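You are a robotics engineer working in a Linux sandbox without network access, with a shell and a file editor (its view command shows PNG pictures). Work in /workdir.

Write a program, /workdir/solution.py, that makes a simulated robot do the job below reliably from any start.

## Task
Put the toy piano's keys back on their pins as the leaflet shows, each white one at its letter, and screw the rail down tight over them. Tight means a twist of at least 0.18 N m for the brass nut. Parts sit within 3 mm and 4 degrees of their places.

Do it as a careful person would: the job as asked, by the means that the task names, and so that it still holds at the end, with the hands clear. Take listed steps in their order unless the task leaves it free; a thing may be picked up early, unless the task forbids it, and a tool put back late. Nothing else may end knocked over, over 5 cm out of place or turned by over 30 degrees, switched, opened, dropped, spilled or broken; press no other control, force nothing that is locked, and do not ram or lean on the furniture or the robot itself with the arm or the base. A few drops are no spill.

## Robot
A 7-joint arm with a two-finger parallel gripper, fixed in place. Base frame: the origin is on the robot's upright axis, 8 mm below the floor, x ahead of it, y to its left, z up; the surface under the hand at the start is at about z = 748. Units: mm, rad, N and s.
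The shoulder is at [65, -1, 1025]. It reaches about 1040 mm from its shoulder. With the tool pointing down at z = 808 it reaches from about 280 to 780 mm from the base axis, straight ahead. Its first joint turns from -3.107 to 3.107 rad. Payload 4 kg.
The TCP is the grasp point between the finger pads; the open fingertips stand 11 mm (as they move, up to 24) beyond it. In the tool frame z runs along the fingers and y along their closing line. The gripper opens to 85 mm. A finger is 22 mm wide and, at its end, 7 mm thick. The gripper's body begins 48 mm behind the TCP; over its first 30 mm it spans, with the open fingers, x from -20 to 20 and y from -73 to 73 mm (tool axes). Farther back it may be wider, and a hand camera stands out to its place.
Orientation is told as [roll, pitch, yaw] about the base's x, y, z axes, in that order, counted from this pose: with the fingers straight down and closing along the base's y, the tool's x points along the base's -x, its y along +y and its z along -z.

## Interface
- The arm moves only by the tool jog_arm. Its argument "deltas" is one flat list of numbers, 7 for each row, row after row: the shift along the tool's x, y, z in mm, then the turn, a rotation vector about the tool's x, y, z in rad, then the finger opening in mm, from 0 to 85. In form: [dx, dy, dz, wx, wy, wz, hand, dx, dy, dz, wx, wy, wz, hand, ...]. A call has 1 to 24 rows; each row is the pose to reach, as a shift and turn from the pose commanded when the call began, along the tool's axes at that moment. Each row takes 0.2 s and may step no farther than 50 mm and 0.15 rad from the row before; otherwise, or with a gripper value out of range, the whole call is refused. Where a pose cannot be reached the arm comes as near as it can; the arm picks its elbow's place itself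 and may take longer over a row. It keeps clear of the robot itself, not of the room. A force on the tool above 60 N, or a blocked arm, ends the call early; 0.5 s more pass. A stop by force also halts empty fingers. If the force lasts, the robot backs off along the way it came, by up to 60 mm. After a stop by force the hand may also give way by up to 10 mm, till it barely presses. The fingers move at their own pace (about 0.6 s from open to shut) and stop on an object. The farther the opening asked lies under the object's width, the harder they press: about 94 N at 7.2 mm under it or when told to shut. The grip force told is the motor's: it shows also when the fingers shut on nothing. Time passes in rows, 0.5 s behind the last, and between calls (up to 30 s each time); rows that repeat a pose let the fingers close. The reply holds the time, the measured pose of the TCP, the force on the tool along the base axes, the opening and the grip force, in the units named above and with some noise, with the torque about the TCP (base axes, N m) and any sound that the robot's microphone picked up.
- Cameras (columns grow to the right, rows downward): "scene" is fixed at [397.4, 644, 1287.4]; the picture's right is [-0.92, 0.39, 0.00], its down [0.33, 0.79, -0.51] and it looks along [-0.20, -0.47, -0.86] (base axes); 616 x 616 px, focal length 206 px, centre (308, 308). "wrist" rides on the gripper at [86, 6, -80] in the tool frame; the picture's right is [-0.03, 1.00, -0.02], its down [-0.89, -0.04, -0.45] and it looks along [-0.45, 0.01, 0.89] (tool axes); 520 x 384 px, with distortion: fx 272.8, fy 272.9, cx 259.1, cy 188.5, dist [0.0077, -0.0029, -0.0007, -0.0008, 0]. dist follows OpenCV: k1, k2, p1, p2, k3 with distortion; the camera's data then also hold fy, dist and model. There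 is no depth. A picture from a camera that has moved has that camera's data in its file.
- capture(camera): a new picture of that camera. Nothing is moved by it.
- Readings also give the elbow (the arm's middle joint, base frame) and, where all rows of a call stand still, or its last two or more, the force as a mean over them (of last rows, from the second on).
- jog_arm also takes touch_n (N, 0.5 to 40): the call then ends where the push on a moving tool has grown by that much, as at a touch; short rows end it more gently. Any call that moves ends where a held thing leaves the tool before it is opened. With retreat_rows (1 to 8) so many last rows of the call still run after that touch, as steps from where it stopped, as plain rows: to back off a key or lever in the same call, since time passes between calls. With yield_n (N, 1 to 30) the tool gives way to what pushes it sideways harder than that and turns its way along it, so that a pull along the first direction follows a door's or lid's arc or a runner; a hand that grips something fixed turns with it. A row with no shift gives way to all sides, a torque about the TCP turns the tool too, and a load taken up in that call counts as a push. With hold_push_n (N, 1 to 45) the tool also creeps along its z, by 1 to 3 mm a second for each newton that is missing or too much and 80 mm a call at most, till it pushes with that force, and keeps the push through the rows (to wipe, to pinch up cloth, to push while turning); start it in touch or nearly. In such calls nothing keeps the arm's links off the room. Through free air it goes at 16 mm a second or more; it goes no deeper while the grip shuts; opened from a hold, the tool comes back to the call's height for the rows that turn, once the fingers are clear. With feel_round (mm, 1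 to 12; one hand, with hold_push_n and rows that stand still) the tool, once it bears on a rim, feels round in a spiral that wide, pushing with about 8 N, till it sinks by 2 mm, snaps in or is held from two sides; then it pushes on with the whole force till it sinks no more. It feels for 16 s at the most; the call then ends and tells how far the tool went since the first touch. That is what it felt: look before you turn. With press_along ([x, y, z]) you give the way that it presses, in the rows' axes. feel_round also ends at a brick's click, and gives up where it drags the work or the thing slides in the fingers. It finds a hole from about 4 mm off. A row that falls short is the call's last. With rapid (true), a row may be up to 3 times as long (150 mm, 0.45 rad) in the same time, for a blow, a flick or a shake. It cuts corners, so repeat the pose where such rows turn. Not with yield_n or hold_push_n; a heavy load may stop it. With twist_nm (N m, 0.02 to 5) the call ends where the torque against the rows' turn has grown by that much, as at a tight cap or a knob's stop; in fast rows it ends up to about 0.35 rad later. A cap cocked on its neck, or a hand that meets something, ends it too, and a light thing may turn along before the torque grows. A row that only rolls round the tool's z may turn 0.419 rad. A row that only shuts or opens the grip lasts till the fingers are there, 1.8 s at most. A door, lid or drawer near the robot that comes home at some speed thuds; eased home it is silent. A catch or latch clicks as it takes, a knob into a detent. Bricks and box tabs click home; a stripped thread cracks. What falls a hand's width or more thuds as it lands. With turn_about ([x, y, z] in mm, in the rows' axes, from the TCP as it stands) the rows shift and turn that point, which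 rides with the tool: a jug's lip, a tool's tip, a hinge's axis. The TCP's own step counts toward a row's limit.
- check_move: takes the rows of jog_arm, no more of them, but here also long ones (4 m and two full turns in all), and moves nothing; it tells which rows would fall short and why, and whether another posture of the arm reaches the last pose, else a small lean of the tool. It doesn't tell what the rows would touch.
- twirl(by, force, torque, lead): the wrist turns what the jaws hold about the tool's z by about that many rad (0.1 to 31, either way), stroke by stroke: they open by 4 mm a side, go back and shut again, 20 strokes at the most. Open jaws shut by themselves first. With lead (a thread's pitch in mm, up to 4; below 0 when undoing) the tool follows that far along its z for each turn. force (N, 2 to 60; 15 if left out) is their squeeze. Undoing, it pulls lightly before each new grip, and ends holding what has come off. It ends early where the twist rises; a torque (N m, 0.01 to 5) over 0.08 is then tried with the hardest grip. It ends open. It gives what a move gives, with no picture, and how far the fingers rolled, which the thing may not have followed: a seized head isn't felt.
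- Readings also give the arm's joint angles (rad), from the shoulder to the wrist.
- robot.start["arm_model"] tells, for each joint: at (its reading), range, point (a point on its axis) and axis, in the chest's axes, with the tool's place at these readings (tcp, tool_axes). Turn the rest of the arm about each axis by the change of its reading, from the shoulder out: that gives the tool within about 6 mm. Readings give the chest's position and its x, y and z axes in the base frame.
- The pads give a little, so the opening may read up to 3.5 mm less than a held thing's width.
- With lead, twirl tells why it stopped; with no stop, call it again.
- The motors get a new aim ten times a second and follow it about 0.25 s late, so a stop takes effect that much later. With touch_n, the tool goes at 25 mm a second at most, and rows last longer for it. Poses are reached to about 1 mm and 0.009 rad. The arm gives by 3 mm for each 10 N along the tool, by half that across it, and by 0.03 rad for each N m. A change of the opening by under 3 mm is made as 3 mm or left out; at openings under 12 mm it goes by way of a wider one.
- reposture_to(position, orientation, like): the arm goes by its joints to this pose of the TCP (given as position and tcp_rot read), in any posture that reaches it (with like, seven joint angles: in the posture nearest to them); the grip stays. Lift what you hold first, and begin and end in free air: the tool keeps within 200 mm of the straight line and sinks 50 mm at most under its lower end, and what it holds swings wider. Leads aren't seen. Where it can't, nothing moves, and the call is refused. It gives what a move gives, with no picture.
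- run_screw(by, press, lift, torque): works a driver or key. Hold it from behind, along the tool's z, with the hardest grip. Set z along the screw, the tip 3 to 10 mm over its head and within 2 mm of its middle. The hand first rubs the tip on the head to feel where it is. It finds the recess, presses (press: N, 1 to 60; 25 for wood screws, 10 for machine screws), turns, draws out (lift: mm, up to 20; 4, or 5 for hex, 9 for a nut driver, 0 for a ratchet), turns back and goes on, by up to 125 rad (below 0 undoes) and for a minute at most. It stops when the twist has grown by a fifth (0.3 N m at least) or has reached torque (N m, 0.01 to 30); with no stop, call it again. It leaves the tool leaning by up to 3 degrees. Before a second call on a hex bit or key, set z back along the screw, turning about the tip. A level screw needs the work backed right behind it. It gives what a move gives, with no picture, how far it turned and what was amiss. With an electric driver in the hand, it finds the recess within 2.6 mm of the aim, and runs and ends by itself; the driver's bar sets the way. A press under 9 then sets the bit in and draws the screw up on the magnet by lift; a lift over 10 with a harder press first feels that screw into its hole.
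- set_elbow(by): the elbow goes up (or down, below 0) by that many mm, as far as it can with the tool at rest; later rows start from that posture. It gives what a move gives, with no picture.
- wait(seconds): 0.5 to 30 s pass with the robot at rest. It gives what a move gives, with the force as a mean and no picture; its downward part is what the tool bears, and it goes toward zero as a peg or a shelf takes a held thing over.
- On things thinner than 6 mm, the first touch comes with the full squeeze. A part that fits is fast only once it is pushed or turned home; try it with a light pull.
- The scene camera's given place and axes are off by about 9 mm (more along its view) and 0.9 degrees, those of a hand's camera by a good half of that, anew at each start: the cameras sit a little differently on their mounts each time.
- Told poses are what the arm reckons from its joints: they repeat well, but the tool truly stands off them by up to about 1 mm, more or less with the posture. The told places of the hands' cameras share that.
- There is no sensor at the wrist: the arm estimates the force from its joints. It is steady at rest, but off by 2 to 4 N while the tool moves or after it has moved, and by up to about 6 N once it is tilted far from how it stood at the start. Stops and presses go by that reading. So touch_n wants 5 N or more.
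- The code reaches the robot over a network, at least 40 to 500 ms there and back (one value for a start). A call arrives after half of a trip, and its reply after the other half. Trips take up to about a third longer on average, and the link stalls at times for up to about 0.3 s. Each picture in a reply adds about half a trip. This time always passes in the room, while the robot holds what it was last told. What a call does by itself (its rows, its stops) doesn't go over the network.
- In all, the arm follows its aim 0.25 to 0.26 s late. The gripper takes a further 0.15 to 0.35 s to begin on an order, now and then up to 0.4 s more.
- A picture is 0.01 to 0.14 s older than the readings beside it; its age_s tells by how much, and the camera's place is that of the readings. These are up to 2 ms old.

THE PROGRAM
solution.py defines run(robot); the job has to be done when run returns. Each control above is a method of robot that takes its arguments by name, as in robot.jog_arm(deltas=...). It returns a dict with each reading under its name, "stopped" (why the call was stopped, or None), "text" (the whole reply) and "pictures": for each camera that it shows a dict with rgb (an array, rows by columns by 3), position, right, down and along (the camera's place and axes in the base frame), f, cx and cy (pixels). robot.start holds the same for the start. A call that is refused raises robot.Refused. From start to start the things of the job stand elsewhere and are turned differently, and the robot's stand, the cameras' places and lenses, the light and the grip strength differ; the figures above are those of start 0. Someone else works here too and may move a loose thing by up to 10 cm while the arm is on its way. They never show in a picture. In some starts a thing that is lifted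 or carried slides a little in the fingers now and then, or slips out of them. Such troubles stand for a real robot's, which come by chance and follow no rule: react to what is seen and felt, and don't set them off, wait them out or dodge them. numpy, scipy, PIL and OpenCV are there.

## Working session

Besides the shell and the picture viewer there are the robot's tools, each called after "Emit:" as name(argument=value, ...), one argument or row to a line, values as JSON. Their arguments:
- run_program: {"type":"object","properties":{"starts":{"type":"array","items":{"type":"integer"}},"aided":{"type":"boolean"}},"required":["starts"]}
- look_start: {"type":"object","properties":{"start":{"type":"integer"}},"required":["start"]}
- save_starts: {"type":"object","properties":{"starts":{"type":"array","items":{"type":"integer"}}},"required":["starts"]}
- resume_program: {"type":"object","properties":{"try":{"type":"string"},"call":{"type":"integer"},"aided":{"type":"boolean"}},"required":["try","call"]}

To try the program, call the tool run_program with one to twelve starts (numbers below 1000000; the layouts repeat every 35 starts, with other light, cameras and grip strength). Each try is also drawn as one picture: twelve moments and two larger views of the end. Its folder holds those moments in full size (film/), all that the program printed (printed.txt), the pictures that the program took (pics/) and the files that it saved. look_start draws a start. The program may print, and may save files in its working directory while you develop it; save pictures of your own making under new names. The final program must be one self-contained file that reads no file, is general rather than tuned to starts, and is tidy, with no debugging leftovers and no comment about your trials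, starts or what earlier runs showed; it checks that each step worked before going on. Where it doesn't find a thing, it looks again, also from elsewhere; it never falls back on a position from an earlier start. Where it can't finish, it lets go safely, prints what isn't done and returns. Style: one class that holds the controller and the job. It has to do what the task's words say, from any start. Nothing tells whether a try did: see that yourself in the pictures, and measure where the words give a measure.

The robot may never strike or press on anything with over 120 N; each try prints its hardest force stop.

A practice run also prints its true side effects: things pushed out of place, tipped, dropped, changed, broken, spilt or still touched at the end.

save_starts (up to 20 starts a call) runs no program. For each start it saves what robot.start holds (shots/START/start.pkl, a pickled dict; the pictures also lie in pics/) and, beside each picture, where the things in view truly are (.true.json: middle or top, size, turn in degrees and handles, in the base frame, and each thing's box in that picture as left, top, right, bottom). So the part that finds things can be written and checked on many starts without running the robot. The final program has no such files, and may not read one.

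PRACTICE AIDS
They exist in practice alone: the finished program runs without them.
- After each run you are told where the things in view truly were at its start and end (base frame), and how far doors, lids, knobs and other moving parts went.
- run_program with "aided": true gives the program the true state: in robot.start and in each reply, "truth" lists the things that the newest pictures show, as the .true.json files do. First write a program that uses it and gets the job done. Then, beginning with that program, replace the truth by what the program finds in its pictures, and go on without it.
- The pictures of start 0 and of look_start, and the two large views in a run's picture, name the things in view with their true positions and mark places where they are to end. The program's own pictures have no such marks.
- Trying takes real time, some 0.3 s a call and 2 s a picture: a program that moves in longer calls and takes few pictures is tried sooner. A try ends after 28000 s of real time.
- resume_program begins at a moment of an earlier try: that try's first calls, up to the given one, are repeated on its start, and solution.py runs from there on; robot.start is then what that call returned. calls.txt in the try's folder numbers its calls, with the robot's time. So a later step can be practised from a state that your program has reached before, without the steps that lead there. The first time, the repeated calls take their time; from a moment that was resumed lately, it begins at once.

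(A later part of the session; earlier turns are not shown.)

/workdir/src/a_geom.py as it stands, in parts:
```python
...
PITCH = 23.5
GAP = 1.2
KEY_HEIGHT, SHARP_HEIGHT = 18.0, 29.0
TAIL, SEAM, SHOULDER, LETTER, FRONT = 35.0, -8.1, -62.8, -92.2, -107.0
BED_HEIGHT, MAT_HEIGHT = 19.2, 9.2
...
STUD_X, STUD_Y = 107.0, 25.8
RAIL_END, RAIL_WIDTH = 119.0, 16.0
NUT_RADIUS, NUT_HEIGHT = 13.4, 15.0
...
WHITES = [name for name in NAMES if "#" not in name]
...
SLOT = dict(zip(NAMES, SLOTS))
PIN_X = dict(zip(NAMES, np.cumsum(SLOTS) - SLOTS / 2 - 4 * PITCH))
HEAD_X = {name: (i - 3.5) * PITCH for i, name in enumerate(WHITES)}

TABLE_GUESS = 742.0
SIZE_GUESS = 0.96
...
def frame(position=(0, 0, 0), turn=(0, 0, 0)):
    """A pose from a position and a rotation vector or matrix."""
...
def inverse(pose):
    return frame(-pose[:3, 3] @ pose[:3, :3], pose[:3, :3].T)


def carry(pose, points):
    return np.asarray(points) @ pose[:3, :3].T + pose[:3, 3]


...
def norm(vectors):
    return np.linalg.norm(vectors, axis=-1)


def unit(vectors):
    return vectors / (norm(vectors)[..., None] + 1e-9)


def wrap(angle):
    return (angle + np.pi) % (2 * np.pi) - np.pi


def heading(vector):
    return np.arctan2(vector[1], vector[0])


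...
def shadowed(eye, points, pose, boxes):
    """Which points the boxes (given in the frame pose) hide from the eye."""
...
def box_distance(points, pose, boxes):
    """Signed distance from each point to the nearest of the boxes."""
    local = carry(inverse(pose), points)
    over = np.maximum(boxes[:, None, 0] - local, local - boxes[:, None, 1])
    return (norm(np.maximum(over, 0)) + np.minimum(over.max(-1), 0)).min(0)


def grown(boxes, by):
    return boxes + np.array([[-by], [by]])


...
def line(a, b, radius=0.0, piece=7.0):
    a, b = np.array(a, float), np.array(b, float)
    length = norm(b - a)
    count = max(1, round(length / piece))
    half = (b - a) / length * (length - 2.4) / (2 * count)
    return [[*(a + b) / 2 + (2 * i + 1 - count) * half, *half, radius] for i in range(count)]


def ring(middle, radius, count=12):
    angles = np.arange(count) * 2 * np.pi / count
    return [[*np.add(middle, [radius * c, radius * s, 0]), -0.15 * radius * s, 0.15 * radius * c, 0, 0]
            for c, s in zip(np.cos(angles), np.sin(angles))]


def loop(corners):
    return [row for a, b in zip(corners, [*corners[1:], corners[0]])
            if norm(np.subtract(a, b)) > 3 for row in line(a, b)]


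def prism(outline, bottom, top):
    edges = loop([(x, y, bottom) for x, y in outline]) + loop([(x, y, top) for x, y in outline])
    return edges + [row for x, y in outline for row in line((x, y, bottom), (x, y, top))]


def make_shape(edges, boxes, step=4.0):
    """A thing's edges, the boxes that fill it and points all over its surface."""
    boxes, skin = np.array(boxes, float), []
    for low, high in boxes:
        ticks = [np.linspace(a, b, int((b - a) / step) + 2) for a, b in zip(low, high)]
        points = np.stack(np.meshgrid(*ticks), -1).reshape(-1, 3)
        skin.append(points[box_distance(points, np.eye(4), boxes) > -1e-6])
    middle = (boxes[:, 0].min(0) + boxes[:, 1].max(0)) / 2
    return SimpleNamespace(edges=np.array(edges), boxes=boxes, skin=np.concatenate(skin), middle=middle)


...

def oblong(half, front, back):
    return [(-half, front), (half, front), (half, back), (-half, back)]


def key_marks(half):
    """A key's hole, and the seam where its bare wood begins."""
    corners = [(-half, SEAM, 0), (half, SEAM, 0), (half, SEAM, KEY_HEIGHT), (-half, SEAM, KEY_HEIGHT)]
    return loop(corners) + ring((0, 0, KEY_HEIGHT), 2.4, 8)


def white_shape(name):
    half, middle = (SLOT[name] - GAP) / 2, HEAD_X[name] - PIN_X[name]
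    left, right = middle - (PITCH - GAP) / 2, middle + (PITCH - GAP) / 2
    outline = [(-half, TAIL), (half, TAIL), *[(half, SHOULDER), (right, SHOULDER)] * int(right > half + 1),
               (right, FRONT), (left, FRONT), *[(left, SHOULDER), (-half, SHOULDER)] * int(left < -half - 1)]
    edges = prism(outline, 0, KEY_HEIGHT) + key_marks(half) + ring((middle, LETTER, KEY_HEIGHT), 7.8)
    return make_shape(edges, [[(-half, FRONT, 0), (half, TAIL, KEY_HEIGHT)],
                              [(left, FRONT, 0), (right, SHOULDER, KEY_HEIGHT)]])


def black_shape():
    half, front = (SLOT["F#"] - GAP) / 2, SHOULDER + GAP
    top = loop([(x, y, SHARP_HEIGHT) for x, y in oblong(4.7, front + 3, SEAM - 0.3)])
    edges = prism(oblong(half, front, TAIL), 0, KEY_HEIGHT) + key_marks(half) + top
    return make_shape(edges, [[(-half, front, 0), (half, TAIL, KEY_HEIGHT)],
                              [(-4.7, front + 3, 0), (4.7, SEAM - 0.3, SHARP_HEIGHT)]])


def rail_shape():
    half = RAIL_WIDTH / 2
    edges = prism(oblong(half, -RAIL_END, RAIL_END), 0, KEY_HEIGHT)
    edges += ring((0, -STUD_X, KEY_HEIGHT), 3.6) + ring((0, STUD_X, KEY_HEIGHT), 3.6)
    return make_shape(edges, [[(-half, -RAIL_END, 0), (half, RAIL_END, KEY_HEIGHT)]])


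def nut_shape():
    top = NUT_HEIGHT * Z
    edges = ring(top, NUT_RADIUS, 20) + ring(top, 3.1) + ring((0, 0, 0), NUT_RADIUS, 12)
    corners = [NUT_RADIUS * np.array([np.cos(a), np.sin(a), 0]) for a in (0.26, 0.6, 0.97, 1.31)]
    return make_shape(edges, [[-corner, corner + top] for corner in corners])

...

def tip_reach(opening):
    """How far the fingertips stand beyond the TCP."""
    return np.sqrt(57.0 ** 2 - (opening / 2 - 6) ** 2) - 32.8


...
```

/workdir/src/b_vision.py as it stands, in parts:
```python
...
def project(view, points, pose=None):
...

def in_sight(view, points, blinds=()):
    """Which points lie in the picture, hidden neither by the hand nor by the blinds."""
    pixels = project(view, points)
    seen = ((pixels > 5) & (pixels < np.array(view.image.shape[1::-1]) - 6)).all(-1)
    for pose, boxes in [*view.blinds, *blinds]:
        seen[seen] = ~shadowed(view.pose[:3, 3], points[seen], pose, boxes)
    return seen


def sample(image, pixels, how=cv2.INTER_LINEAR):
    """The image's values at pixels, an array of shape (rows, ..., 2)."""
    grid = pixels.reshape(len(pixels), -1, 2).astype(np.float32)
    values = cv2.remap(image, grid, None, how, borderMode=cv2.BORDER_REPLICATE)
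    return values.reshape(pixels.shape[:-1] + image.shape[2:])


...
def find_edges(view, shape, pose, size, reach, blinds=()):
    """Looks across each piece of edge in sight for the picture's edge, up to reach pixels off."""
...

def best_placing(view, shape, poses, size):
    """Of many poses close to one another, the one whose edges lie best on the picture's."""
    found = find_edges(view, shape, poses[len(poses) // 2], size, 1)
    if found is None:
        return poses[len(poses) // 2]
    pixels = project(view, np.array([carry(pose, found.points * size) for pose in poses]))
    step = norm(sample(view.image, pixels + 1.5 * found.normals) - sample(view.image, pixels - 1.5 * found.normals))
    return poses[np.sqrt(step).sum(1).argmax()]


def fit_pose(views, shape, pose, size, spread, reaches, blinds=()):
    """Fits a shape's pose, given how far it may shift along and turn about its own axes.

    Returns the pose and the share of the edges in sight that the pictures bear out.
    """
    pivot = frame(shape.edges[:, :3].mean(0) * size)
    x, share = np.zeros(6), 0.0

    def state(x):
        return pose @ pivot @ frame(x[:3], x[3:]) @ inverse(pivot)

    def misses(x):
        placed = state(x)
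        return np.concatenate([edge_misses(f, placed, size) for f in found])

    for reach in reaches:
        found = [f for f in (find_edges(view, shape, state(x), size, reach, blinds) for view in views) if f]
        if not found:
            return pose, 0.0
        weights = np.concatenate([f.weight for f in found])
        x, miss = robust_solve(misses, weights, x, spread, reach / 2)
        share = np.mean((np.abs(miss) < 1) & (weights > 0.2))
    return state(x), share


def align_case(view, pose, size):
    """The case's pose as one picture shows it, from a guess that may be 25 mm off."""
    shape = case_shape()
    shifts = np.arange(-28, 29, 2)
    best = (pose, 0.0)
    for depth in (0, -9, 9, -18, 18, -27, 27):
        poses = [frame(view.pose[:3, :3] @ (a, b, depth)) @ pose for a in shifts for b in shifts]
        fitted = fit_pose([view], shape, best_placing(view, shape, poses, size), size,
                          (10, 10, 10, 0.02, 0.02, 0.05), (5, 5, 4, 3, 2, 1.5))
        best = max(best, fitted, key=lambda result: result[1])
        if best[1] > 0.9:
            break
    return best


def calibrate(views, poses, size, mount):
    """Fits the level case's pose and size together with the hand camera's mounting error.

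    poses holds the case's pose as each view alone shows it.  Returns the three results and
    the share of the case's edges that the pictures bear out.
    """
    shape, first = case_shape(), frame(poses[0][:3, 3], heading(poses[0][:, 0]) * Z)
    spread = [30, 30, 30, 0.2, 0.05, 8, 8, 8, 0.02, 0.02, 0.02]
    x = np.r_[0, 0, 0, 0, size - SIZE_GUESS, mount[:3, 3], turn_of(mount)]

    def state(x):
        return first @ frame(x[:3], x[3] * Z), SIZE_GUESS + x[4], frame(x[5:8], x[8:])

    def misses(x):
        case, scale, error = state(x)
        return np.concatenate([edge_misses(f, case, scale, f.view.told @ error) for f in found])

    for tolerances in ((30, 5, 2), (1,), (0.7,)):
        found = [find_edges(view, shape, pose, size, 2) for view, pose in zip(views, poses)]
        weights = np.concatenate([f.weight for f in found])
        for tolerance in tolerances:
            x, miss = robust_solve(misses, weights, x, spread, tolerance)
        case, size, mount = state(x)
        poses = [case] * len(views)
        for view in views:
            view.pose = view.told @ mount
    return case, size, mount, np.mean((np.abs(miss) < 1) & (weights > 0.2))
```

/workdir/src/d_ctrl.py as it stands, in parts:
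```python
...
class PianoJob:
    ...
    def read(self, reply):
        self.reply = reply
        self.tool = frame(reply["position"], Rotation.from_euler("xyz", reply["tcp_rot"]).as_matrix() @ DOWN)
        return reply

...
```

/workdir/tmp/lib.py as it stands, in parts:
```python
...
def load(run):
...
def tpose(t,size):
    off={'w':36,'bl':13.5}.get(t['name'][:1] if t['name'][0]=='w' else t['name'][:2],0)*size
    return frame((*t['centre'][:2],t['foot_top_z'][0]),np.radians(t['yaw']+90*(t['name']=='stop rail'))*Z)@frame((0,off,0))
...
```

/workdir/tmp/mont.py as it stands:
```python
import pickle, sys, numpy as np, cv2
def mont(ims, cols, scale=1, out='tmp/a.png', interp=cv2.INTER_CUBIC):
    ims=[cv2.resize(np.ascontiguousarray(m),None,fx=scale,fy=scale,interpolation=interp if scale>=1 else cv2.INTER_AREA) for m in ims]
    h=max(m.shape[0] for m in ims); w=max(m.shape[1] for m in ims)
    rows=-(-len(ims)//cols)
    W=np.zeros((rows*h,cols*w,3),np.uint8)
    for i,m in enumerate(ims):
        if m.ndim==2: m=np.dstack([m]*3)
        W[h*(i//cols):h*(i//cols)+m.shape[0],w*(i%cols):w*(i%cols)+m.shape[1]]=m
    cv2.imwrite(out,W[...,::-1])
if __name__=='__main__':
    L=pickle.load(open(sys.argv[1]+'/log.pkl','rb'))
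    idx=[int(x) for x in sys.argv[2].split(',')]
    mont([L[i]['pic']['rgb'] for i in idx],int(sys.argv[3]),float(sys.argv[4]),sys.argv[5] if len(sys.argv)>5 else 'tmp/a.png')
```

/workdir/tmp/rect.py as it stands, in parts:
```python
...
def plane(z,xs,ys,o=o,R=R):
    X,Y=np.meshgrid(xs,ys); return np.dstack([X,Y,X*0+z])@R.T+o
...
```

```bash
cd /workdir && python3 - <<'E'
p='src/a_geom.py'; s=open(p).read()
a=s.index('def make_shape'); b=s.index('def tip_reach')
s=s[:a]+'''def oblong(half, front, back):
    return [(-half, front), (half, front), (half, back), (-half, back)]


def patches(half, front, back, top=KEY_HEIGHT):
    """Pieces along the middles of a bar's four long faces."""
    middles = (0, top), (0, 0), (-half, KEY_HEIGHT / 2), (half, KEY_HEIGHT / 2)
    return [row for x, z in middles for row in line((x, front, z), (x, back, z))]


def make_shape(edges, boxes, **paint):
    """A thing's edges, the boxes that fill it, points all over it and where it has which colour."""
    boxes, skin = np.array(boxes, float), []
    for low, high in boxes:
        ticks = [np.linspace(a, b, int((b - a) / 4) + 2) for a, b in zip(low, high)]
        points = np.stack(np.meshgrid(*ticks), -1).reshape(-1, 3)
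        skin.append(points[box_distance(points, np.eye(4), boxes) > -1e-6])
    return SimpleNamespace(edges=np.array(edges), boxes=boxes, skin=np.concatenate(skin),
                           middle=(boxes[:, 0].min(0) + boxes[:, 1].max(0)) / 2,
                           paint={colour: np.array(rows)[:, :3] for colour, rows in paint.items()})


def case_shape():
    edges = []
    for y in (-108.2, -93.9, -84.1, -48.9, -39.1, -4.9, 4.9, 62.6):
        edges += line((-90, y, 0), (90, y, 0), piece=12)
    for name in WHITES[1:-1]:
        edges += ring((HEAD_X[name], -119.2, 0), 8.3)
    for side in (-1, 1):
        edges += line((side * 94.0, -106, 0), (side * 94.0, 60, 0))
        for radius in (-3.0, 3.0):
            edges += line((side * STUD_X, STUD_Y, 22), (side * STUD_X, STUD_Y, 47), radius, 4)
    boxes = [[(-119, -111, -BED_HEIGHT), (-95, 63, 18)], [(95, -111, -BED_HEIGHT), (119, 63, 18)],
             [(-119, 63, -BED_HEIGHT), (119, 92, 48.5)], [(-119, -130, -BED_HEIGHT), (119, 63, 0)]]
    return make_shape(edges, boxes)


def key_shape(half, edges, boxes, **paint):
    """Adds what all keys have: a tail of bare wood with a hole in it."""
    seam = loop([(-half, SEAM, 0), (half, SEAM, 0), (half, SEAM, KEY_HEIGHT), (-half, SEAM, KEY_HEIGHT)])
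    return make_shape(edges + seam + ring(KEY_HEIGHT * Z, 2.4, 8), boxes, wood=patches(half, 7, TAIL), **paint)


def white_shape(name):
    half, middle = (SLOT[name] - GAP) / 2, HEAD_X[name] - PIN_X[name]
    left, right = middle - (PITCH - GAP) / 2, middle + (PITCH - GAP) / 2
    outline = [(-half, TAIL), (half, TAIL), *[(half, SHOULDER), (right, SHOULDER)] * int(right > half + 1),
               (right, FRONT), (left, FRONT), *[(left, SHOULDER), (-half, SHOULDER)] * int(left < -half - 1)]
    disc = (middle, LETTER, KEY_HEIGHT)
    boxes = [[(-half, FRONT, 0), (half, TAIL, KEY_HEIGHT)], [(left, FRONT, 0), (right, SHOULDER, KEY_HEIGHT)]]
    return key_shape(half, prism(outline, 0, KEY_HEIGHT) + ring(disc, 7.8), boxes,
                     white=patches(half, SHOULDER, SEAM - 3), **{name[-1]: ring(disc, 6.0)})


def black_shape():
    half, front = (SLOT["F#"] - GAP) / 2, SHOULDER + GAP
    top = loop([(x, y, SHARP_HEIGHT) for x, y in oblong(4.7, front + 3, SEAM - 0.3)])
    boxes = [[(-half, front, 0), (half, TAIL, KEY_HEIGHT)], [(-4.7, front + 3, 0), (4.7, SEAM - 0.3, SHARP_HEIGHT)]]
    return key_shape(half, prism(oblong(half, front, TAIL), 0, KEY_HEIGHT) + top, boxes,
                     black=patches(half, front + 4, SEAM - 2, SHARP_HEIGHT))


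def rail_shape():
    half = RAIL_WIDTH / 2
    edges = prism(oblong(half, -RAIL_END, RAIL_END), 0, KEY_HEIGHT)
    edges += ring((0, -STUD_X, KEY_HEIGHT), 3.6) + ring((0, STUD_X, KEY_HEIGHT), 3.6)
    return make_shape(edges, [[(-half, -RAIL_END, 0), (half, RAIL_END, KEY_HEIGHT)]], red=patches(half, -100, 100))


def nut_shape():
    top, edges = NUT_HEIGHT * Z, []
    for face, side in ((0 * Z, -1), (top, 1)):
        edges += ring(face, NUT_RADIUS, 16) + ring(face, 3.1) + line(0 * Z, top, side * NUT_RADIUS)
    corners = [NUT_RADIUS * np.array([np.cos(a), np.sin(a), 0]) for a in (0.26, 0.6, 0.97, 1.31)]
    return make_shape(edges, [[-corner, corner + top] for corner in corners],
                      brass=ring(top, 8) + ring(0 * Z, 8) + ring(top / 2, NUT_RADIUS))


CASE = case_shape()
SHAPES = {**{name: white_shape(name) for name in WHITES},
          "black": black_shape(), "rail": rail_shape(), "nut": nut_shape()}


'''+s[b:]
s=s.replace('''TABLE_GUESS =''','''LETTER_HUES = {"C": 3, "D": 33, "E": 56, "F": 124, "G": 180, "A": 220, "B": 284}

TABLE_GUESS =''')
open(p,'w').write(s)

p='src/b_vision.py'; s=open(p).read()
a=s.index('def best_placing'); b=s.index('def fit_pose')
s=s[:a]+'''def best_shift(view, shape, pose, size, shifts):
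    """The pose, moved by that one of the shifts that lays its edges best on the picture's."""
    found = find_edges(view, shape, pose, size, 1)
    if found is None:
        return pose
    pixels = project(view, carry(pose, found.points * size) + shifts[:, None])
    step = norm(sample(view.image, pixels + found.normals) - sample(view.image, pixels - found.normals))
    return frame(shifts[np.sqrt(step).sum(1).argmax()]) @ pose


def lattice(first, second, count):
    """Shifts by up to count steps of two vectors, either way."""
    steps = np.arange(-count, count + 1)
    return (steps[:, None, None] * first + steps[:, None] * second).reshape(-1, 3)


'''+s[b:]
s=s.replace('''    shape = case_shape()
    shifts = np.arange(-28, 29, 2)
''','''    right, down, along = view.pose[:3, :3].T
''').replace('''        poses = [frame(view.pose[:3, :3] @ (a, b, depth)) @ pose for a in shifts for b in shifts]
        fitted = fit_pose([view], shape, best_placing(view, shape, poses, size), size,
                          (10, 10, 10, 0.02, 0.02, 0.05), (5, 5, 4, 3, 2, 1.5))
''','''        shifted = best_shift(view, CASE, pose, size, lattice(1.5 * right, 1.5 * down, 20) + depth * along)
        fitted = fit_pose([view], CASE, shifted, size, (10, 10, 10, 0.02, 0.02, 0.05), (5, 5, 4, 3, 2, 1.5))
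''').replace("shape, first = case_shape(), frame(","first = frame(").replace("find_edges(view, shape, pose, size, 2) for view, pose","find_edges(view, CASE, pose, size, 2) for view, pose")
s=s.replace("pivot = frame(shape.edges[:, :3].mean(0) * size)","pivot = frame(shape.middle * size)")
s=s.replace('''def in_sight(''','''def on_level(view, pixels, level):
    """Where the rays through the pixels meet a level plane."""
    flat = (pixels - view.centre) / view.focal
    rays = np.concatenate([flat, np.ones_like(flat[..., :1])], -1)
    rays[..., :2] -= (project(view, rays, np.eye(4)) - pixels) / view.focal
    rays = rays @ view.pose[:3, :3].T
    return view.pose[:3, 3] + rays * (level - view.pose[2, 3]) / np.minimum(rays[..., 2:], -0.05)


def in_sight(''')
open(p,'w').write(s)
E
cat > src/c_parts.py <<'E'


# ---------------------------------------------------------------- finding parts

def has_colour(colours, name):
    """Which of the colours could be the named paint, in any light."""
    r, g, b = np.moveaxis(np.log(np.maximum(colours, 0) + 8), -1, 0)
    if name in LETTER_HUES:
        hsv = cv2.cvtColor(colours[None], cv2.COLOR_RGB2HSV)[0]
        off = np.abs((hsv[:, 0] - LETTER_HUES[name] + 180) % 360 - 180)
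        return (off < (36 if name in "FB" else 19)) & (hsv[:, 1] > 0.13)
    return {"wood": (r - b > 0.05) & (np.abs(r - g - 0.15) < 0.25) & (g - b < 0.8),
            "white": (np.abs(r - b) < 0.25) & (np.abs(r - g) < 0.16) & (g > np.log(95)),
            "black": (np.abs(r - b) < 0.36) & (np.abs(r - g) < 0.22) & (g < np.log(170)) | (b + r < 2 * np.log(42)),
            "red": (r - g > 0.4) & (np.abs(g - b) < 0.45),
            "brass": (g - b > 0.2) & (r - g > -0.1)}[name]


def paint_match(view, shape, pose, size, blinds=()):
    """From 0 to 1, how well the picture shows the least certain of the shape's colours."""
    shares = []
    for name, points in shape.paint.items():
        points = carry(pose, points * size)
        points = points[in_sight(view, points, [(pose, grown(shape.boxes * size, -0.05)), *blinds])]
        if len(points) > 1:
            shares.append(has_colour(sample(view.image, project(view, points)), name).mean())
    return min(1.0, min(shares, default=0) / 0.45)


def share_in_sight(view, part, size, blinds=()):
    return in_sight(view, carry(part.pose, SHAPES[part.kind].skin[::7] * size), blinds).mean()


def fit_part(views, kind, pose, size, spread, reaches=(3, 2, 1.5), blinds=()):
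    """A part fitted to pictures, with a score from 0 to 1 for its edges and colours."""
    shape = SHAPES[kind]
    pose, share = fit_pose(views, shape, pose, size, spread, reaches, blinds)
    colour = max(paint_match(view, shape, pose, size, blinds) for view in views)
    return SimpleNamespace(kind=kind, pose=pose, views=views, score=share * (0.5 + 0.5 * colour),
                           middle=carry(pose, shape.middle * size))


def bar_clues(view, level, size):
    """Keys' seams and the rail's middle, as the colours beside straight edges suggest them."""
    detector = cv2.createLineSegmentDetector()
    found = [detector.detect(np.sqrt(255 * view.image[..., c]).astype(np.uint8))[0] for c in (0, 2)]
    ends = np.concatenate([np.zeros((0, 1, 4)), *(f for f in found if f is not None)]).reshape(-1, 2, 2)
    a, b = on_level(view, ends, level).swapaxes(0, 1)
    keep = (norm(b - a) > 20) & (norm(b - a) < 270) & (norm(a - view.pose[:3, 3]) < 600)
    if not keep.any():
        return []
    ways = np.concatenate([unit(b - a)[keep] * sign for sign in (1, -1, 1, -1)])
    sides = np.repeat([4.5, 4.5, -4.5, -4.5], keep.sum())[:, None] * np.cross(ways, Z)
    along = np.arange(-130, 131)[:, None] * 2 * size
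    points = (np.tile((a + b)[keep] / 2, (4, 1)) + sides)[:, None] + along * ways[:, None]
    seen = in_sight(view, points.reshape(-1, 3)).reshape(points.shape[:2])
    colours = sample(view.image, project(view, points))
    warmth = np.log(colours[..., 0] + 8) - np.log(colours[..., 2] + 8)
    light = np.log(colours[..., 0] + 8)
    wood, white, black, red = (has_colour(colours, name) & seen for name in ("wood", "white", "black", "red"))

    def mean(layer, start, end):
        smooth = ndimage.uniform_filter1d(layer.astype(np.float32), (end - start) // 2, mode="constant")
        return np.roll(smooth, -round((start + end) / 4), 1)

    def rise(layer, enough):
        return np.clip((mean(layer, 0, 16) - mean(layer, -16, 0)) / enough, 0, 3) ** 0.5

    tail = mean(wood, 12, 40)
    scores = {"white": tail * mean(white, -72, -2) ** 2 * rise(warmth, 0.25),
              "black": tail * mean(black, -44, -2) ** 2 * rise(light, 1.0),
              "rail": mean(red, -118, 118) ** 4 * (1 - mean(red, 120, 140)) * (1 - mean(red, -140, -120))}
    clues = []
    for family, score in scores.items():
        for row, column in enumerate(score[:, 70:-70].argmax(1) + 70):
            if score[row, column] > 0.35:
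                clues.append(SimpleNamespace(family=family, score=score[row, column], point=points[row, column],
                                             yaw=heading(ways[row]) - np.pi / 2))
    return clues


def nut_clues(view, level, size):
    """Dark holes in brass, and brass blobs as large as a nut."""
    scale = size * view.focal[0] / norm(on_level(view, view.centre, level) - view.pose[:3, 3])
    r, g, b = np.log(view.image + 8).transpose(2, 0, 1)
    brass = has_colour(view.image, "brass").astype(np.float32)
    around = cv2.GaussianBlur(brass, None, 5 * scale) > 0.75
    clues = []
    for layer, radius in ((-r, 1.5 * scale), (g - b, 6 * scale)):
        blob = (cv2.GaussianBlur(layer, None, radius) - cv2.GaussianBlur(layer, None, 2.5 * radius)) * around
        for row, column in np.argwhere((blob == ndimage.maximum_filter(blob, 9)) & (blob > 0.18)):
            point = on_level(view, np.array([column, row], float), level)
            if in_sight(view, point[None])[0]:
                clues.append(SimpleNamespace(family="nut", score=blob[row, column] / 4, point=point, yaw=0.0))
    return clues


def follow_clue(view, clue, size, kinds):
    """The part of one of the kinds that explains a clue best, upright if that fits well."""
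    best = None
    if clue.family == "nut":
        anchor = NUT_HEIGHT / 2 * Z
        leans = [frame(turn=yaw * Z) @ frame(turn=tilt * X)
                 for tilt, count in ((0.7, 12), (np.pi / 2, 6)) for yaw in np.arange(count) * np.pi / 6]
    else:
        anchor = KEY_HEIGHT / 2 * Z + SEAM * Y * (clue.family != "rail")
        leans = [frame(turn=roll * Y) for roll in (np.pi / 2, -np.pi / 2, 0.4, -0.4, np.pi)]
    ray = clue.point - view.pose[:3, 3]
    place = frame(clue.point - 7 * ray / ray[2], clue.yaw * Z)
    spread = (6, 6, 6, 0.15, 0.15, 0.01) if clue.family == "nut" else (8, 8, 8, 0.05, 0.06, 0.05)
    shifts = lattice(1.3 * place[:3, 0], 1.3 * place[:3, 1], 8)
    for group in ([np.eye(4)], leans):
        for lean in group:
            pose = best_shift(view, SHAPES[kinds[0]], place @ lean @ frame(-anchor * size), size, shifts)
            for kind in kinds:
                if kind == "high C":
                    pose = best_shift(view, SHAPES[kind], pose, size, shifts)
                part = fit_part([view], kind, pose, size, spread)
                part.score -= 0.04 * (group is leans)
                if best is None or part.score > best.score:
                    best = part
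        if best.score > 0.86:
            break
    return best


def discover(view, level, size, known, wanted):
    """The parts that a picture shows besides the known ones, at points where wanted(point) holds."""
    parts, tried = [], []
    clues = bar_clues(view, level, size) + nut_clues(view, level, size)
    for clue in sorted(clues, key=lambda clue: -clue.score):
        if len(tried) == 30 or not wanted(clue.point):
            continue
        if any(other.family == clue.family and norm(other.point - clue.point) < 7
               and abs(wrap(other.yaw - clue.yaw)) < 0.06 for other in tried):
            continue
        beyond = 2 * clue.point[None] - view.pose[:3, 3]
        if any(shadowed(view.pose[:3, 3], beyond, part.pose, grown(SHAPES[part.kind].boxes * size, 1.5))[0]
               for part in [*known, *parts] if part.score > 0.8):
            continue
        tried.append(clue)
        part = follow_clue(view, clue, size, WHITES if clue.family == "white" else [clue.family])
        if part.score > 0.68 and share_in_sight(view, part, size) > 0.85:
            parts.append(part)
    return parts


def overlap(part, other, size):
    """The share of a part's surface that lies in the other part, or nearly."""
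    points = carry(part.pose, SHAPES[part.kind].skin[::5] * size)
    return np.mean(box_distance(points, other.pose, SHAPES[other.kind].boxes * size) < -1)


def weeded(parts, size):
    """The parts without those that stand where a likelier one does."""
    kept = []
    for part in sorted(parts, key=lambda part: -part.score):
        if not any(overlap(part, other, size) > 0.1 or norm(part.middle - other.middle) < 11 for other in kept):
            kept.append(part)
    return kept
E
cat > tmp/t3.py <<'E'
exec(open('tmp/lib.py').read())
ALL=pickle.load(open('tmp/all.pkl','rb'))
for n in [int(a) for a in sys.argv[1:]] or ALL:
    V,_=load(f'007_start{n}'); st=SimpleNamespace(**ALL[n][0]); T=ALL[n][1]
    cnt=np.zeros((16,2),int); t0=time.time(); out=[]
    for i in range(8,14):
        v=V[i]; v.pose=v.told@st.mount
        def wanted(p):
            q=carry(inverse(st.case),p); return abs(q[0])<560 and -300<q[1]<200 and not (abs(q[0])<110 and -125<q[1]<90)
        P=weeded(discover(v,st.case[2,3]-5,st.size,[],wanted),st.size)
        vis=[share_in_sight(v,SimpleNamespace(kind=k,pose=tpose(t,st.size)),st.size)>.97 for k,t in T]; got=[False]*16
        for p in P:
            d=[norm(p.middle-t['centre']) for k,t in T]; j=np.argmin(d); tilt=np.degrees(np.arccos(p.pose[2,2]))
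            if d[j]<12 and T[j][0]==p.kind and abs(tilt-T[j][1]['tilt'])<15: got[j]=True
            else: out.append(f'  FP v{i} {p.kind} {p.score:.2f} tilt {tilt:.0f} px {project(v,p.middle).round()} near {T[j][0]} {d[j]:.0f} tilt {T[j][1]["tilt"]}')
        for j in range(16):
            if vis[j] and not got[j]: out.append(f'  miss v{i} {T[j][0]} px {project(v,np.array(T[j][1]["centre"])).round()} tilt {T[j][1]["tilt"]}')
        cnt+=np.c_[got,vis]
    print(n,'never',[T[j][0] for j in range(16) if cnt[j,0]==0],cnt.sum(0),'t/view',round((time.time()-t0)/6,1)); print('\n'.join(out))
E
export OMP_NUM_THREADS=1; python3 tmp/t3.py
```

```text
1 never ['nut', 'nut'] [24 29] t/view 5.7
  miss v9 black px [319. 177.] tilt 0
  miss v11 nut px [304.  89.] tilt 0
  miss v12 nut px [218. 110.] tilt 0
  miss v12 nut px [251. 226.] tilt 0
  miss v13 nut px [366.  88.] tilt 0
  miss v13 nut px [392. 205.] tilt 0
4 never ['nut'] [27 27] t/view 3.5
  FP v9 E 0.85 tilt 78 px [325. 235.] near black 86 tilt 0
  FP v9 black 0.73 tilt 178 px [422.  66.] near E 22 tilt 0
  miss v10 nut px [464. 200.] tilt 0
  miss v11 nut px [212. 219.] tilt 0
  miss v11 nut px [301. 140.] tilt 0
  FP v12 nut 0.83 tilt 99 px [196. 101.] near A 39 tilt 6
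  FP v12 nut 0.79 tilt 102 px [ 77. 263.] near black 16 tilt 0
  FP v12 nut 0.78 tilt 102 px [ 83. 256.] near black 28 tilt 0
  FP v12 nut 0.76 tilt 99 px [353. 185.] near nut 180 tilt 0
  FP v13 nut 0.81 tilt 79 px [489. 177.] near nut 188 tilt 0
  FP v13 nut 0.79 tilt 52 px [472.  89.] near A 141 tilt 6
  FP v13 nut 0.72 tilt 38 px [446. 158.] near A 135 tilt 6
6 never ['nut', 'nut'] [28 31] t/view 4.0
  FP v8 rail 0.73 tilt 168 px [378. 192.] near G 76 tilt 0
  FP v9 E 0.80 tilt 77 px [338. 239.] near black 89 tilt 0
  FP v11 F 0.84 tilt 90 px [261.  93.] near nut 52 tilt 0
  miss v11 nut px [304. 186.] tilt 0
  miss v11 nut px [258. 139.] tilt 0
  miss v12 nut px [241. 316.] tilt 0
  miss v12 nut px [195. 277.] tilt 0
  FP v13 E 0.74 tilt 77 px [348. 224.] near nut 48 tilt 0
  FP v13 black 0.70 tilt 88 px [196.  21.] near F 126 tilt 0
  miss v13 nut px [347. 266.] tilt 0
8 never ['nut'] [27 27] t/view 5.0
  FP v8 high C 0.69 tilt 94 px [406.  17.] near F 200 tilt 0
  FP v9 rail 0.71 tilt 95 px [472.  87.] near high C 61 tilt 0
  miss v10 nut px [439. 207.] tilt 0
  FP v11 black 0.68 tilt 179 px [ 77. 205.] near rail 68 tilt 0
  FP v11 high C 0.68 tilt 80 px [204. 214.] near nut 25 tilt 0
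  miss v11 nut px [303.  51.] tilt 0
  FP v12 rail 0.89 tilt 3 px [ 16. 174.] near C 77 tilt 0
  FP v12 nut 0.81 tilt 87 px [351. 189.] near nut 158 tilt 0
  FP v13 C 0.73 tilt 17 px [90. 88.] near C 149 tilt 0
  FP v13 high C 0.68 tilt 180 px [249. 114.] near D 42 tilt 0
9 never ['nut', 'nut'] [22 24] t/view 3.7
  FP v8 nut 0.83 tilt 85 px [292. 261.] near black 17 tilt 0
  FP v8 black 0.82 tilt 176 px [479.  82.] near C 188 tilt 0
  FP v8 nut 0.79 tilt 83 px [329. 250.] near black 31 tilt 0
  FP v8 high C 0.75 tilt 179 px [333. 202.] near E 43 tilt 0
  FP v8 nut 0.74 tilt 89 px [290. 248.] near black 31 tilt 0
  FP v9 black 0.75 tilt 179 px [453.  61.] near E 21 tilt 0
  FP v9 black 0.70 tilt 179 px [362.  38.] near F 14 tilt 0
  FP v9 black 0.68 tilt 178 px [444.  62.] near E 24 tilt 0
  miss v10 nut px [343. 208.] tilt 0
  miss v11 nut px [249. 208.] tilt 0
  miss v11 nut px [ 55. 216.] tilt 0
  FP v13 high C 0.85 tilt 83 px [151.  19.] near C 150 tilt 0
  FP v13 rail 0.78 tilt 2 px [147. 171.] near C 57 tilt 0
11 never ['E', 'high C', 'nut', 'nut'] [21 27] t/view 6.7
  FP v8 G 0.86 tilt 172 px [161. 150.] near E 3 tilt 9
  FP v8 F 0.71 tilt 177 px [408.  26.] near C 166 tilt 0
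  FP v8 high C 0.71 tilt 178 px [458.  22.] near C 202 tilt 0
  FP v8 high C 0.70 tilt 179 px [237. 124.] near high C 40 tilt 0
  miss v8 E px [161. 151.] tilt 9
  miss v8 high C px [245. 160.] tilt 0
  FP v9 A 0.82 tilt 78 px [357. 240.] near black 86 tilt 0
  FP v10 B 0.80 tilt 83 px [458. 201.] near nut 58 tilt 0
  miss v10 nut px [371. 202.] tilt 0
  miss v10 nut px [415. 199.] tilt 0
  FP v11 E 0.71 tilt 80 px [150. 228.] near nut 38 tilt 0
  miss v11 nut px [ 68. 230.] tilt 0
  miss v11 nut px [114. 227.] tilt 0
  FP v12 B 0.75 tilt 173 px [194. 159.] near A 21 tilt 0
  FP v13 rail 0.68 tilt 33 px [156. 179.] near D 33 tilt 0
14 never ['rail'] [31 34] t/view 2.9
  FP v8 rail 0.72 tilt 22 px [366. 180.] near E 67 tilt 0
  FP v8 high C 0.70 tilt 177 px [302. 127.] near high C 42 tilt 0
  FP v9 black 0.78 tilt 179 px [437.  43.] near E 23 tilt 0
  FP v9 black 0.73 tilt 83 px [350.  56.] near D 19 tilt 0
  miss v10 rail px [251. 172.] tilt 0
  FP v11 black 0.70 tilt 20 px [116.  43.] near C 24 tilt 0
  miss v11 nut px [305. 160.] tilt 0
  FP v12 rail 0.90 tilt 4 px [ 22. 185.] near C 75 tilt 0
  FP v12 nut 0.81 tilt 85 px [318. 125.] near nut 123 tilt 0
  FP v12 nut 0.81 tilt 87 px [316. 169.] near A 118 tilt 6
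  FP v12 nut 0.79 tilt 80 px [366. 169.] near A 180 tilt 6
  FP v12 nut 0.79 tilt 90 px [361. 195.] near A 171 tilt 6
  FP v12 nut 0.71 tilt 103 px [203. 193.] near A 37 tilt 6
  FP v13 rail 0.71 tilt 1 px [106.  93.] near C 141 tilt 0
  FP v13 rail 0.71 tilt 90 px [158. 177.] near C 72 tilt 0
  miss v13 nut px [364. 105.] tilt 0
16 never ['rail', 'nut', 'nut'] [23 28] t/view 5.4
  FP v8 rail 0.74 tilt 173 px [378. 185.] near B 58 tilt 0
  miss v10 rail px [254. 159.] tilt 0
  miss v10 nut px [484. 221.] tilt 46
  miss v11 nut px [236. 175.] tilt 0
  miss v11 nut px [202. 233.] tilt 46
  FP v12 high C 0.78 tilt 179 px [ 33. 113.] near high C 45 tilt 0
  FP v12 high C 0.69 tilt 173 px [63. 35.] near E 111 tilt 0
  FP v13 high C 0.75 tilt 179 px [192. 107.] near high C 44 tilt 0
  FP v13 rail 0.74 tilt 22 px [155. 177.] near high C 58 tilt 0
  FP v13 F 0.68 tilt 178 px [227.  26.] near E 118 tilt 0
  miss v13 nut px [317. 299.] tilt 0
21 never ['F', 'A', 'nut', 'nut'] [32 41] t/view 4.9
  FP v8 high C 0.85 tilt 176 px [303. 183.] near D 170 tilt 0
  FP v8 D 0.78 tilt 96 px [411.  58.] near C 142 tilt 0
  FP v8 C 0.78 tilt 86 px [318. 113.] near C 235 tilt 0
  FP v8 black 0.77 tilt 179 px [280. 310.] near E 23 tilt 0
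  FP v8 A 0.73 tilt 86 px [373.  93.] near C 153 tilt 0
  FP v8 high C 0.69 tilt 89 px [376.  74.] near C 167 tilt 0
  FP v9 D 0.86 tilt 179 px [415. 196.] near D 5 tilt 0
  FP v9 black 0.78 tilt 179 px [363. 193.] near B 61 tilt 0
  FP v9 D 0.74 tilt 4 px [363. 116.] near D 183 tilt 0
  FP v9 black 0.74 tilt 3 px [469. 315.] near black 41 tilt 0
  FP v9 black 0.72 tilt 176 px [344. 253.] near E 24 tilt 0
  FP v9 high C 0.72 tilt 4 px [371. 120.] near D 169 tilt 0
  FP v9 F 0.69 tilt 178 px [380. 108.] near D 184 tilt 0
  FP v9 high C 0.69 tilt 176 px [415.  68.] near C 195 tilt 0
  FP v9 E 0.68 tilt 90 px [338. 152.] near B 156 tilt 0
  miss v9 D px [415. 198.] tilt 0
  miss v9 black px [483. 280.] tilt 0
  FP v10 black 0.84 tilt 17 px [271. 218.] near black 11 tilt 0
  FP v10 black 0.83 tilt 18 px [266. 233.] near black 8 tilt 0
  FP v10 C 0.72 tilt 89 px [185.  70.] near D 190 tilt 0
  FP v10 D 0.71 tilt 22 px [186.  82.] near D 168 tilt 0
  miss v10 black px [271. 218.] tilt 0
  miss v10 black px [265. 232.] tilt 0
  miss v10 nut px [466.  61.] tilt 0
  FP v11 C 0.92 tilt 178 px [ 92. 173.] near B 3 tilt 0
  miss v11 B px [ 91. 172.] tilt 0
  miss v11 nut px [300.  58.] tilt 0
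  FP v12 rail 0.86 tilt 174 px [141. 210.] near rail 89 tilt 0
  FP v12 black 0.80 tilt 4 px [184.  26.] near F 57 tilt 0
  FP v12 black 0.72 tilt 22 px [115.  66.] near C 60 tilt 0
  FP v12 black 0.70 tilt 2 px [ 58. 291.] near high C 60 tilt 0
  miss v12 D px [ 64. 230.] tilt 0
  miss v12 B px [ 51. 246.] tilt 0
  miss v12 high C px [ 49. 264.] tilt 0
  miss v12 nut px [229. 175.] tilt 0
  FP v13 high C 0.72 tilt 180 px [142. 222.] near D 45 tilt 0
  FP v13 C 0.68 tilt 178 px [144. 100.] near C 216 tilt 0
  miss v13 black px [338. 140.] tilt 0
  miss v13 rail px [294. 243.] tilt 0
  miss v13 nut px [361. 180.] tilt 0
24 never ['rail'] [29 34] t/view 3.9
  FP v8 black 0.88 tilt 177 px [336. 309.] near black 16 tilt 0
  FP v8 high C 0.75 tilt 87 px [250. 355.] near black 74 tilt 0
  FP v8 rail 0.72 tilt 22 px [384. 187.] near high C 57 tilt 0
  FP v8 black 0.70 tilt 178 px [341. 326.] near black 36 tilt 0
  miss v8 black px [336. 306.] tilt 0
  miss v10 rail px [263. 168.] tilt 0
  miss v11 nut px [312.  81.] tilt 0
  miss v11 nut px [245. 158.] tilt 0
  FP v12 D 0.87 tilt 178 px [164. 113.] near A 4 tilt 0
  FP v12 nut 0.86 tilt 84 px [321. 159.] near nut 114 tilt 0
  FP v12 nut 0.84 tilt 78 px [382. 168.] near nut 166 tilt 0
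  FP v12 nut 0.79 tilt 46 px [362. 119.] near nut 177 tilt 0
  FP v12 nut 0.78 tilt 90 px [388. 200.] near nut 163 tilt 0
  miss v12 A px [162. 114.] tilt 0
  FP v13 nut 0.82 tilt 86 px [485. 152.] near nut 106 tilt 0
  FP v13 F 0.80 tilt 176 px [98. 15.] near C 162 tilt 0
  FP v13 nut 0.78 tilt 90 px [496. 125.] near nut 131 tilt 0
  FP v13 black 0.73 tilt 3 px [272. 326.] near black 40 tilt 0
32 never ['G', 'A', 'rail', 'nut', 'nut'] [20 30] t/view 7.2
  miss v8 D px [265. 183.] tilt 0
  miss v8 F px [302. 169.] tilt 0
  miss v8 G px [339. 160.] tilt 0
  FP v9 C 0.73 tilt 80 px [323. 241.] near black 99 tilt 0
  FP v9 rail 0.72 tilt 97 px [481.  98.] near G 74 tilt 0
  FP v9 F 0.72 tilt 91 px [279. 214.] near black 104 tilt 0
  FP v10 high C 0.75 tilt 83 px [434. 219.] near nut 59 tilt 0
  miss v10 rail px [270. 191.] tilt 0
  miss v10 nut px [482. 221.] tilt 0
  FP v11 C 0.76 tilt 81 px [204. 218.] near nut 42 tilt 0
  miss v11 nut px [256. 131.] tilt 0
  miss v11 nut px [230. 220.] tilt 0
  FP v12 high C 0.69 tilt 88 px [226.  72.] near A 41 tilt 90
  miss v12 A px [237. 104.] tilt 90
  FP v13 high C 0.72 tilt 81 px [157.  46.] near E 150 tilt 0
  miss v13 A px [371. 101.] tilt 90
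  miss v13 high C px [283. 168.] tilt 0
  miss v13 nut px [322. 242.] tilt 0
33 never ['F', 'G', 'A', 'B', 'rail', 'nut', 'nut'] [21 34] t/view 6.2
  FP v8 rail 0.76 tilt 22 px [386. 189.] near F 53 tilt 0
  FP v8 A 0.71 tilt 179 px [258. 115.] near G 42 tilt 0
  FP v8 high C 0.70 tilt 179 px [334.  30.] near F 136 tilt 0
  miss v8 F px [356. 156.] tilt 0
  miss v8 G px [257. 153.] tilt 0
  miss v8 B px [295. 161.] tilt 0
  miss v9 black px [318. 178.] tilt 0
  miss v10 rail px [261. 174.] tilt 0
  miss v10 nut px [392. 197.] tilt 0
  FP v11 F 0.78 tilt 81 px [ 65. 223.] near nut 62 tilt 0
  miss v11 nut px [259.  19.] tilt 0
  miss v11 nut px [101. 215.] tilt 0
  FP v12 C 0.83 tilt 175 px [195. 211.] near nut 51 tilt 0
  miss v12 A px [205. 111.] tilt 0
  miss v12 nut px [192. 169.] tilt 0
  FP v13 G 0.88 tilt 179 px [368. 100.] near A 5 tilt 0
  FP v13 black 0.82 tilt 178 px [263. 303.] near black 22 tilt 0
  FP v13 rail 0.70 tilt 175 px [152. 187.] near D 85 tilt 0
  FP v13 B 0.70 tilt 169 px [355. 193.] near nut 41 tilt 0
  miss v13 A px [369.  98.] tilt 0
  miss v13 black px [264. 295.] tilt 0
  miss v13 nut px [351. 157.] tilt 0
```

```bash
cd /workdir && python3 - <<'E'
p='src/b_vision.py'; s=open(p).read()
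s=s.replace('''        share = np.mean((np.abs(miss) < 1) & (weights > 0.2))
    return state(x), share
''','''    borne = np.clip(1.6 - 1.2 * np.abs(miss), 0, 1) * (weights > 0.2)
    lengthwise = np.concatenate([np.abs(unit(shape.edges[f.index, 3:6])[:, 1]) > 0.99 for f in found])
    shares = [(borne[group].sum() + 0.7) / (group.sum() + 1) for group in (lengthwise, ~lengthwise)]
    return state(x), np.sqrt(np.prod(shares))
''').replace("x, share = np.zeros(6), 0.0","x = np.zeros(6)")
open(p,'w').write(s)

p='src/c_parts.py'; s=open(p).read()
a=s.index('def bar_clues')
s=s[:a]+'''def blobs(view, layer, radius, level, least):
    """Where the layer has peaks of about that radius, as points on the level, strongest first."""
    radius *= view.focal[0] / norm(on_level(view, view.centre, level) - view.pose[:3, 3])
    blob = cv2.GaussianBlur(layer, None, 0.6 * radius) - cv2.GaussianBlur(layer, None, 1.3 * radius)
    peaks = (blob == ndimage.maximum_filter(blob, 5)) & (blob > least)
    points = on_level(view, np.argwhere(peaks)[np.argsort(-blob[peaks]), ::-1].astype(float), level)
    return points[in_sight(view, points)]


def find_holes(view, level, size):
    """Dark spots with a lighter ring all round them: pairs of a point and the ring's colour."""
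    points = blobs(view, -np.log(view.image[..., 0] + 40), 2.2 * size, level, 0.025)
    if len(points) == 0:
        return []
    pattern = np.array([np.zeros(7)] + ring(0 * Z, 4.8))[:, :3] * size
    colours = sample(view.image, project(view, points[:, None] + pattern))
    dark = colours[:, 0, 0] < 0.84 * np.sort(colours[:, 1:, 0])[:, 1] - 6
    return list(zip(points[dark], np.median(colours[dark, 1:], axis=1)))


def best_turn(view, shape, point, hole, size):
    """The level pose with the shape's hole at point that lays its top edges best on the picture's."""
    edges = shape.edges[shape.edges[:, 2] == hole[2]]
    across = unit(np.cross(edges[:, 3:6], Z)) * 2
    flanks = (edges[:, :3] + np.array([across, -across]) - hole) * size
    turns = Rotation.from_rotvec(np.radians(np.arange(0, 360, 1.5))[:, None] * Z).as_matrix()
    colours = np.sqrt(sample(view.image, project(view, point + flanks @ turns.swapaxes(1, 2)[:, None])))
    merit = np.minimum(norm(colours[:, 0] - colours[:, 1]), 2.0).mean(1)
    return frame(point, turns[merit.argmax()]) @ frame(-hole * size)


def upright_parts(view, level, size, wanted):
    """The parts that show a hole in their top, at points where wanted(point) holds."""
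    parts = []
    for point, colour in find_holes(view, level, size):
        if not wanted(point):
            continue
        best = None
        for kind, shape in SHAPES.items():
            if not has_colour(colour, {"rail": "red", "nut": "brass"}.get(kind, "wood")):
                continue
            hole = NUT_HEIGHT * Z if kind == "nut" else KEY_HEIGHT * Z + STUD_X * Y * (kind == "rail")
            pose = best_turn(view, shape, point, hole, size)
            if paint_match(view, shape, pose, size) > 0.3:
                part = fit_part([view], kind, pose, size, LOOSE, (4, 3, 2, 1.5))
                best = part if best is None or part.score > best.score else best
        if best and best.score > 0.6 and share_in_sight(view, best, size) > 0.85:
            parts.append(best)
    return parts


'''+s[a:]
a=s.index('def nut_clues'); b=s.index('def overlap')
s=s[:a]+s[b:]
s=s.replace('''# ---------------------------------------------------------------- finding parts
''','''# ---------------------------------------------------------------- finding parts

LOOSE = (8, 8, 8, 0.06, 0.06, 0.05)

''')
s=s.replace('"brass": (g - b > 0.2) & (r - g > -0.1)','"brass": ((g - b > 0.2) | (g > np.log(255))) & (r - g > -0.1)')
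open(p,'w').write(s)
s=open('tmp/t3.py').read()
s=s.replace("discover(v,st.case[2,3]-5,st.size,[],wanted)","upright_parts(v,st.case[2,3]-5,st.size,wanted)")
s=s.replace("got[j]=True","got[j]=True; SC.setdefault(p.kind if p.kind not in WHITES else 'w',[]).append(p.score)").replace("for n in [int","SC={}\nfor n in [int")
s+="for k,v in SC.items(): print(k,np.percentile(v,[0,5,25,50,100]))\n"
open('tmp/t3.py','w').write(s)
E
export OMP_NUM_THREADS=1; python3 tmp/t3.py
```

```text
1 never [] [30 29] t/view 1.0
  FP v9 nut 0.61 tilt 1 px [283.  95.] near B 65 tilt 0
  FP v12 nut 0.63 tilt 2 px [368. 171.] near nut 160 tilt 0
  FP v12 nut 0.62 tilt 2 px [354.  88.] near nut 162 tilt 0
  FP v13 nut 0.68 tilt 2 px [496.  68.] near nut 153 tilt 0
4 never [] [31 27] t/view 0.5
  FP v8 black 0.65 tilt 0 px [323.  24.] near E 166 tilt 0
  miss v10 black px [445. 151.] tilt 0
  FP v12 nut 0.62 tilt 0 px [368.  53.] near A 187 tilt 6
  FP v13 nut 0.74 tilt 1 px [475.  94.] near A 145 tilt 6
  FP v13 nut 0.60 tilt 1 px [436. 163.] near A 131 tilt 6
6 never [] [31 31] t/view 0.4
  miss v8 black px [276. 287.] tilt 0
  FP v9 nut 0.67 tilt 1 px [284.  82.] near E 66 tilt 0
  FP v12 nut 0.62 tilt 1 px [369. 162.] near high C 183 tilt 6
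  miss v13 black px [252. 286.] tilt 0
8 never [] [27 27] t/view 0.4
  miss v10 black px [137. 146.] tilt 0
  miss v10 black px [ 27. 139.] tilt 0
  miss v10 black px [381. 157.] tilt 0
  FP v12 nut 0.64 tilt 1 px [349. 181.] near nut 155 tilt 0
9 never [] [23 24] t/view 0.7
  miss v9 black px [406. 160.] tilt 0
  FP v10 black 0.80 tilt 9 px [ 29. 194.] near black 83 tilt 0
  miss v10 black px [119. 115.] tilt 0
  FP v12 nut 0.75 tilt 1 px [370. 180.] near A 201 tilt 20
  FP v12 nut 0.60 tilt 2 px [390.  39.] near A 220 tilt 20
11 never [] [26 27] t/view 0.3
  miss v8 black px [250. 281.] tilt 0
  FP v11 nut 0.63 tilt 1 px [453.  61.] near A 205 tilt 0
  FP v11 nut 0.60 tilt 2 px [409.  25.] near A 149 tilt 0
  FP v12 nut 0.73 tilt 2 px [388. 181.] near A 207 tilt 0
  FP v12 nut 0.64 tilt 0 px [378. 173.] near A 196 tilt 0
14 never [] [31 34] t/view 0.7
  miss v8 black px [326. 278.] tilt 0
  FP v10 black 0.78 tilt 9 px [ 58. 200.] near black 77 tilt 0
  FP v11 nut 0.64 tilt 1 px [127. 146.] near black 14 tilt 0
  miss v11 black px [117. 151.] tilt 0
  FP v12 nut 0.69 tilt 2 px [318. 144.] near nut 127 tilt 0
  FP v12 nut 0.61 tilt 1 px [359. 175.] near A 170 tilt 6
  FP v13 nut 0.62 tilt 0 px [448. 161.] near A 104 tilt 6
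  miss v13 black px [268. 270.] tilt 0
16 never ['nut'] [26 28] t/view 0.7
  FP v10 nut 0.64 tilt 0 px [472. 217.] near nut 18 tilt 46
  miss v10 nut px [484. 221.] tilt 46
  FP v11 nut 0.66 tilt 1 px [194. 229.] near nut 11 tilt 46
  FP v11 nut 0.65 tilt 1 px [411.  29.] near A 145 tilt 6
  FP v11 black 0.62 tilt 3 px [145. 248.] near nut 69 tilt 46
  FP v11 nut 0.61 tilt 1 px [463.  50.] near A 208 tilt 6
  miss v11 nut px [202. 233.] tilt 46
  FP v12 nut 0.68 tilt 3 px [373. 173.] near A 190 tilt 6
  FP v12 nut 0.60 tilt 1 px [367.  86.] near A 175 tilt 6
21 never ['F', 'A', 'nut'] [33 41] t/view 0.7
  FP v8 black 0.69 tilt 3 px [344. 106.] near C 191 tilt 0
  FP v8 D 0.68 tilt 6 px [291. 187.] near D 176 tilt 0
  FP v8 D 0.63 tilt 4 px [378.  74.] near C 163 tilt 0
  FP v9 high C 0.65 tilt 2 px [356. 127.] near D 177 tilt 0
  FP v9 black 0.63 tilt 1 px [391.  85.] near D 217 tilt 0
  FP v9 black 0.60 tilt 2 px [433.  25.] near C 179 tilt 0
  miss v9 black px [483. 280.] tilt 0
  FP v10 black 0.64 tilt 3 px [165.  97.] near D 180 tilt 0
  FP v10 nut 0.61 tilt 0 px [216. 201.] near high C 49 tilt 0
  miss v10 black px [239. 257.] tilt 0
  miss v10 B px [197. 176.] tilt 0
  miss v11 D px [107. 153.] tilt 0
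  miss v11 black px [145. 227.] tilt 0
  miss v11 E px [ 74. 219.] tilt 0
  miss v11 B px [ 91. 172.] tilt 0
  miss v12 D px [ 64. 230.] tilt 0
  miss v12 black px [232.  79.] tilt 0
  miss v12 B px [ 51. 246.] tilt 0
  miss v12 high C px [ 49. 264.] tilt 0
24 never [] [31 34] t/view 1.5
  miss v8 black px [336. 306.] tilt 0
  miss v8 black px [236. 299.] tilt 0
  FP v12 nut 0.73 tilt 1 px [372. 174.] near nut 154 tilt 0
  FP v12 nut 0.67 tilt 2 px [361.  83.] near nut 204 tilt 0
  FP v12 nut 0.65 tilt 1 px [383.  29.] near A 259 tilt 0
  miss v13 black px [191. 285.] tilt 0
32 never ['G', 'A'] [28 30] t/view 0.4
  FP v8 black 0.82 tilt 1 px [337. 177.] near G 22 tilt 0
  miss v8 G px [339. 160.] tilt 0
  miss v10 black px [132. 145.] tilt 0
  FP v12 nut 0.65 tilt 1 px [357. 188.] near A 203 tilt 90
  miss v12 A px [237. 104.] tilt 90
  FP v13 nut 0.71 tilt 2 px [461. 149.] near A 131 tilt 90
  miss v13 A px [371. 101.] tilt 90
  miss v13 nut px [322. 242.] tilt 0
33 never [] [33 34] t/view 0.7
  miss v8 black px [294. 296.] tilt 0
  miss v10 black px [406. 113.] tilt 0
  FP v11 nut 0.62 tilt 1 px [410.  27.] near nut 162 tilt 0
  FP v13 nut 0.63 tilt 1 px [477. 163.] near nut 139 tilt 0
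  FP v13 nut 0.61 tilt 2 px [494. 162.] near A 156 tilt 0
w [0.78 0.86 0.93 0.97 0.99]
black [0.63 0.8  0.86 0.89 0.98]
rail [0.87 0.9  0.96 0.98 0.99]
nut [0.68 0.78 0.81 0.86 0.96]
```

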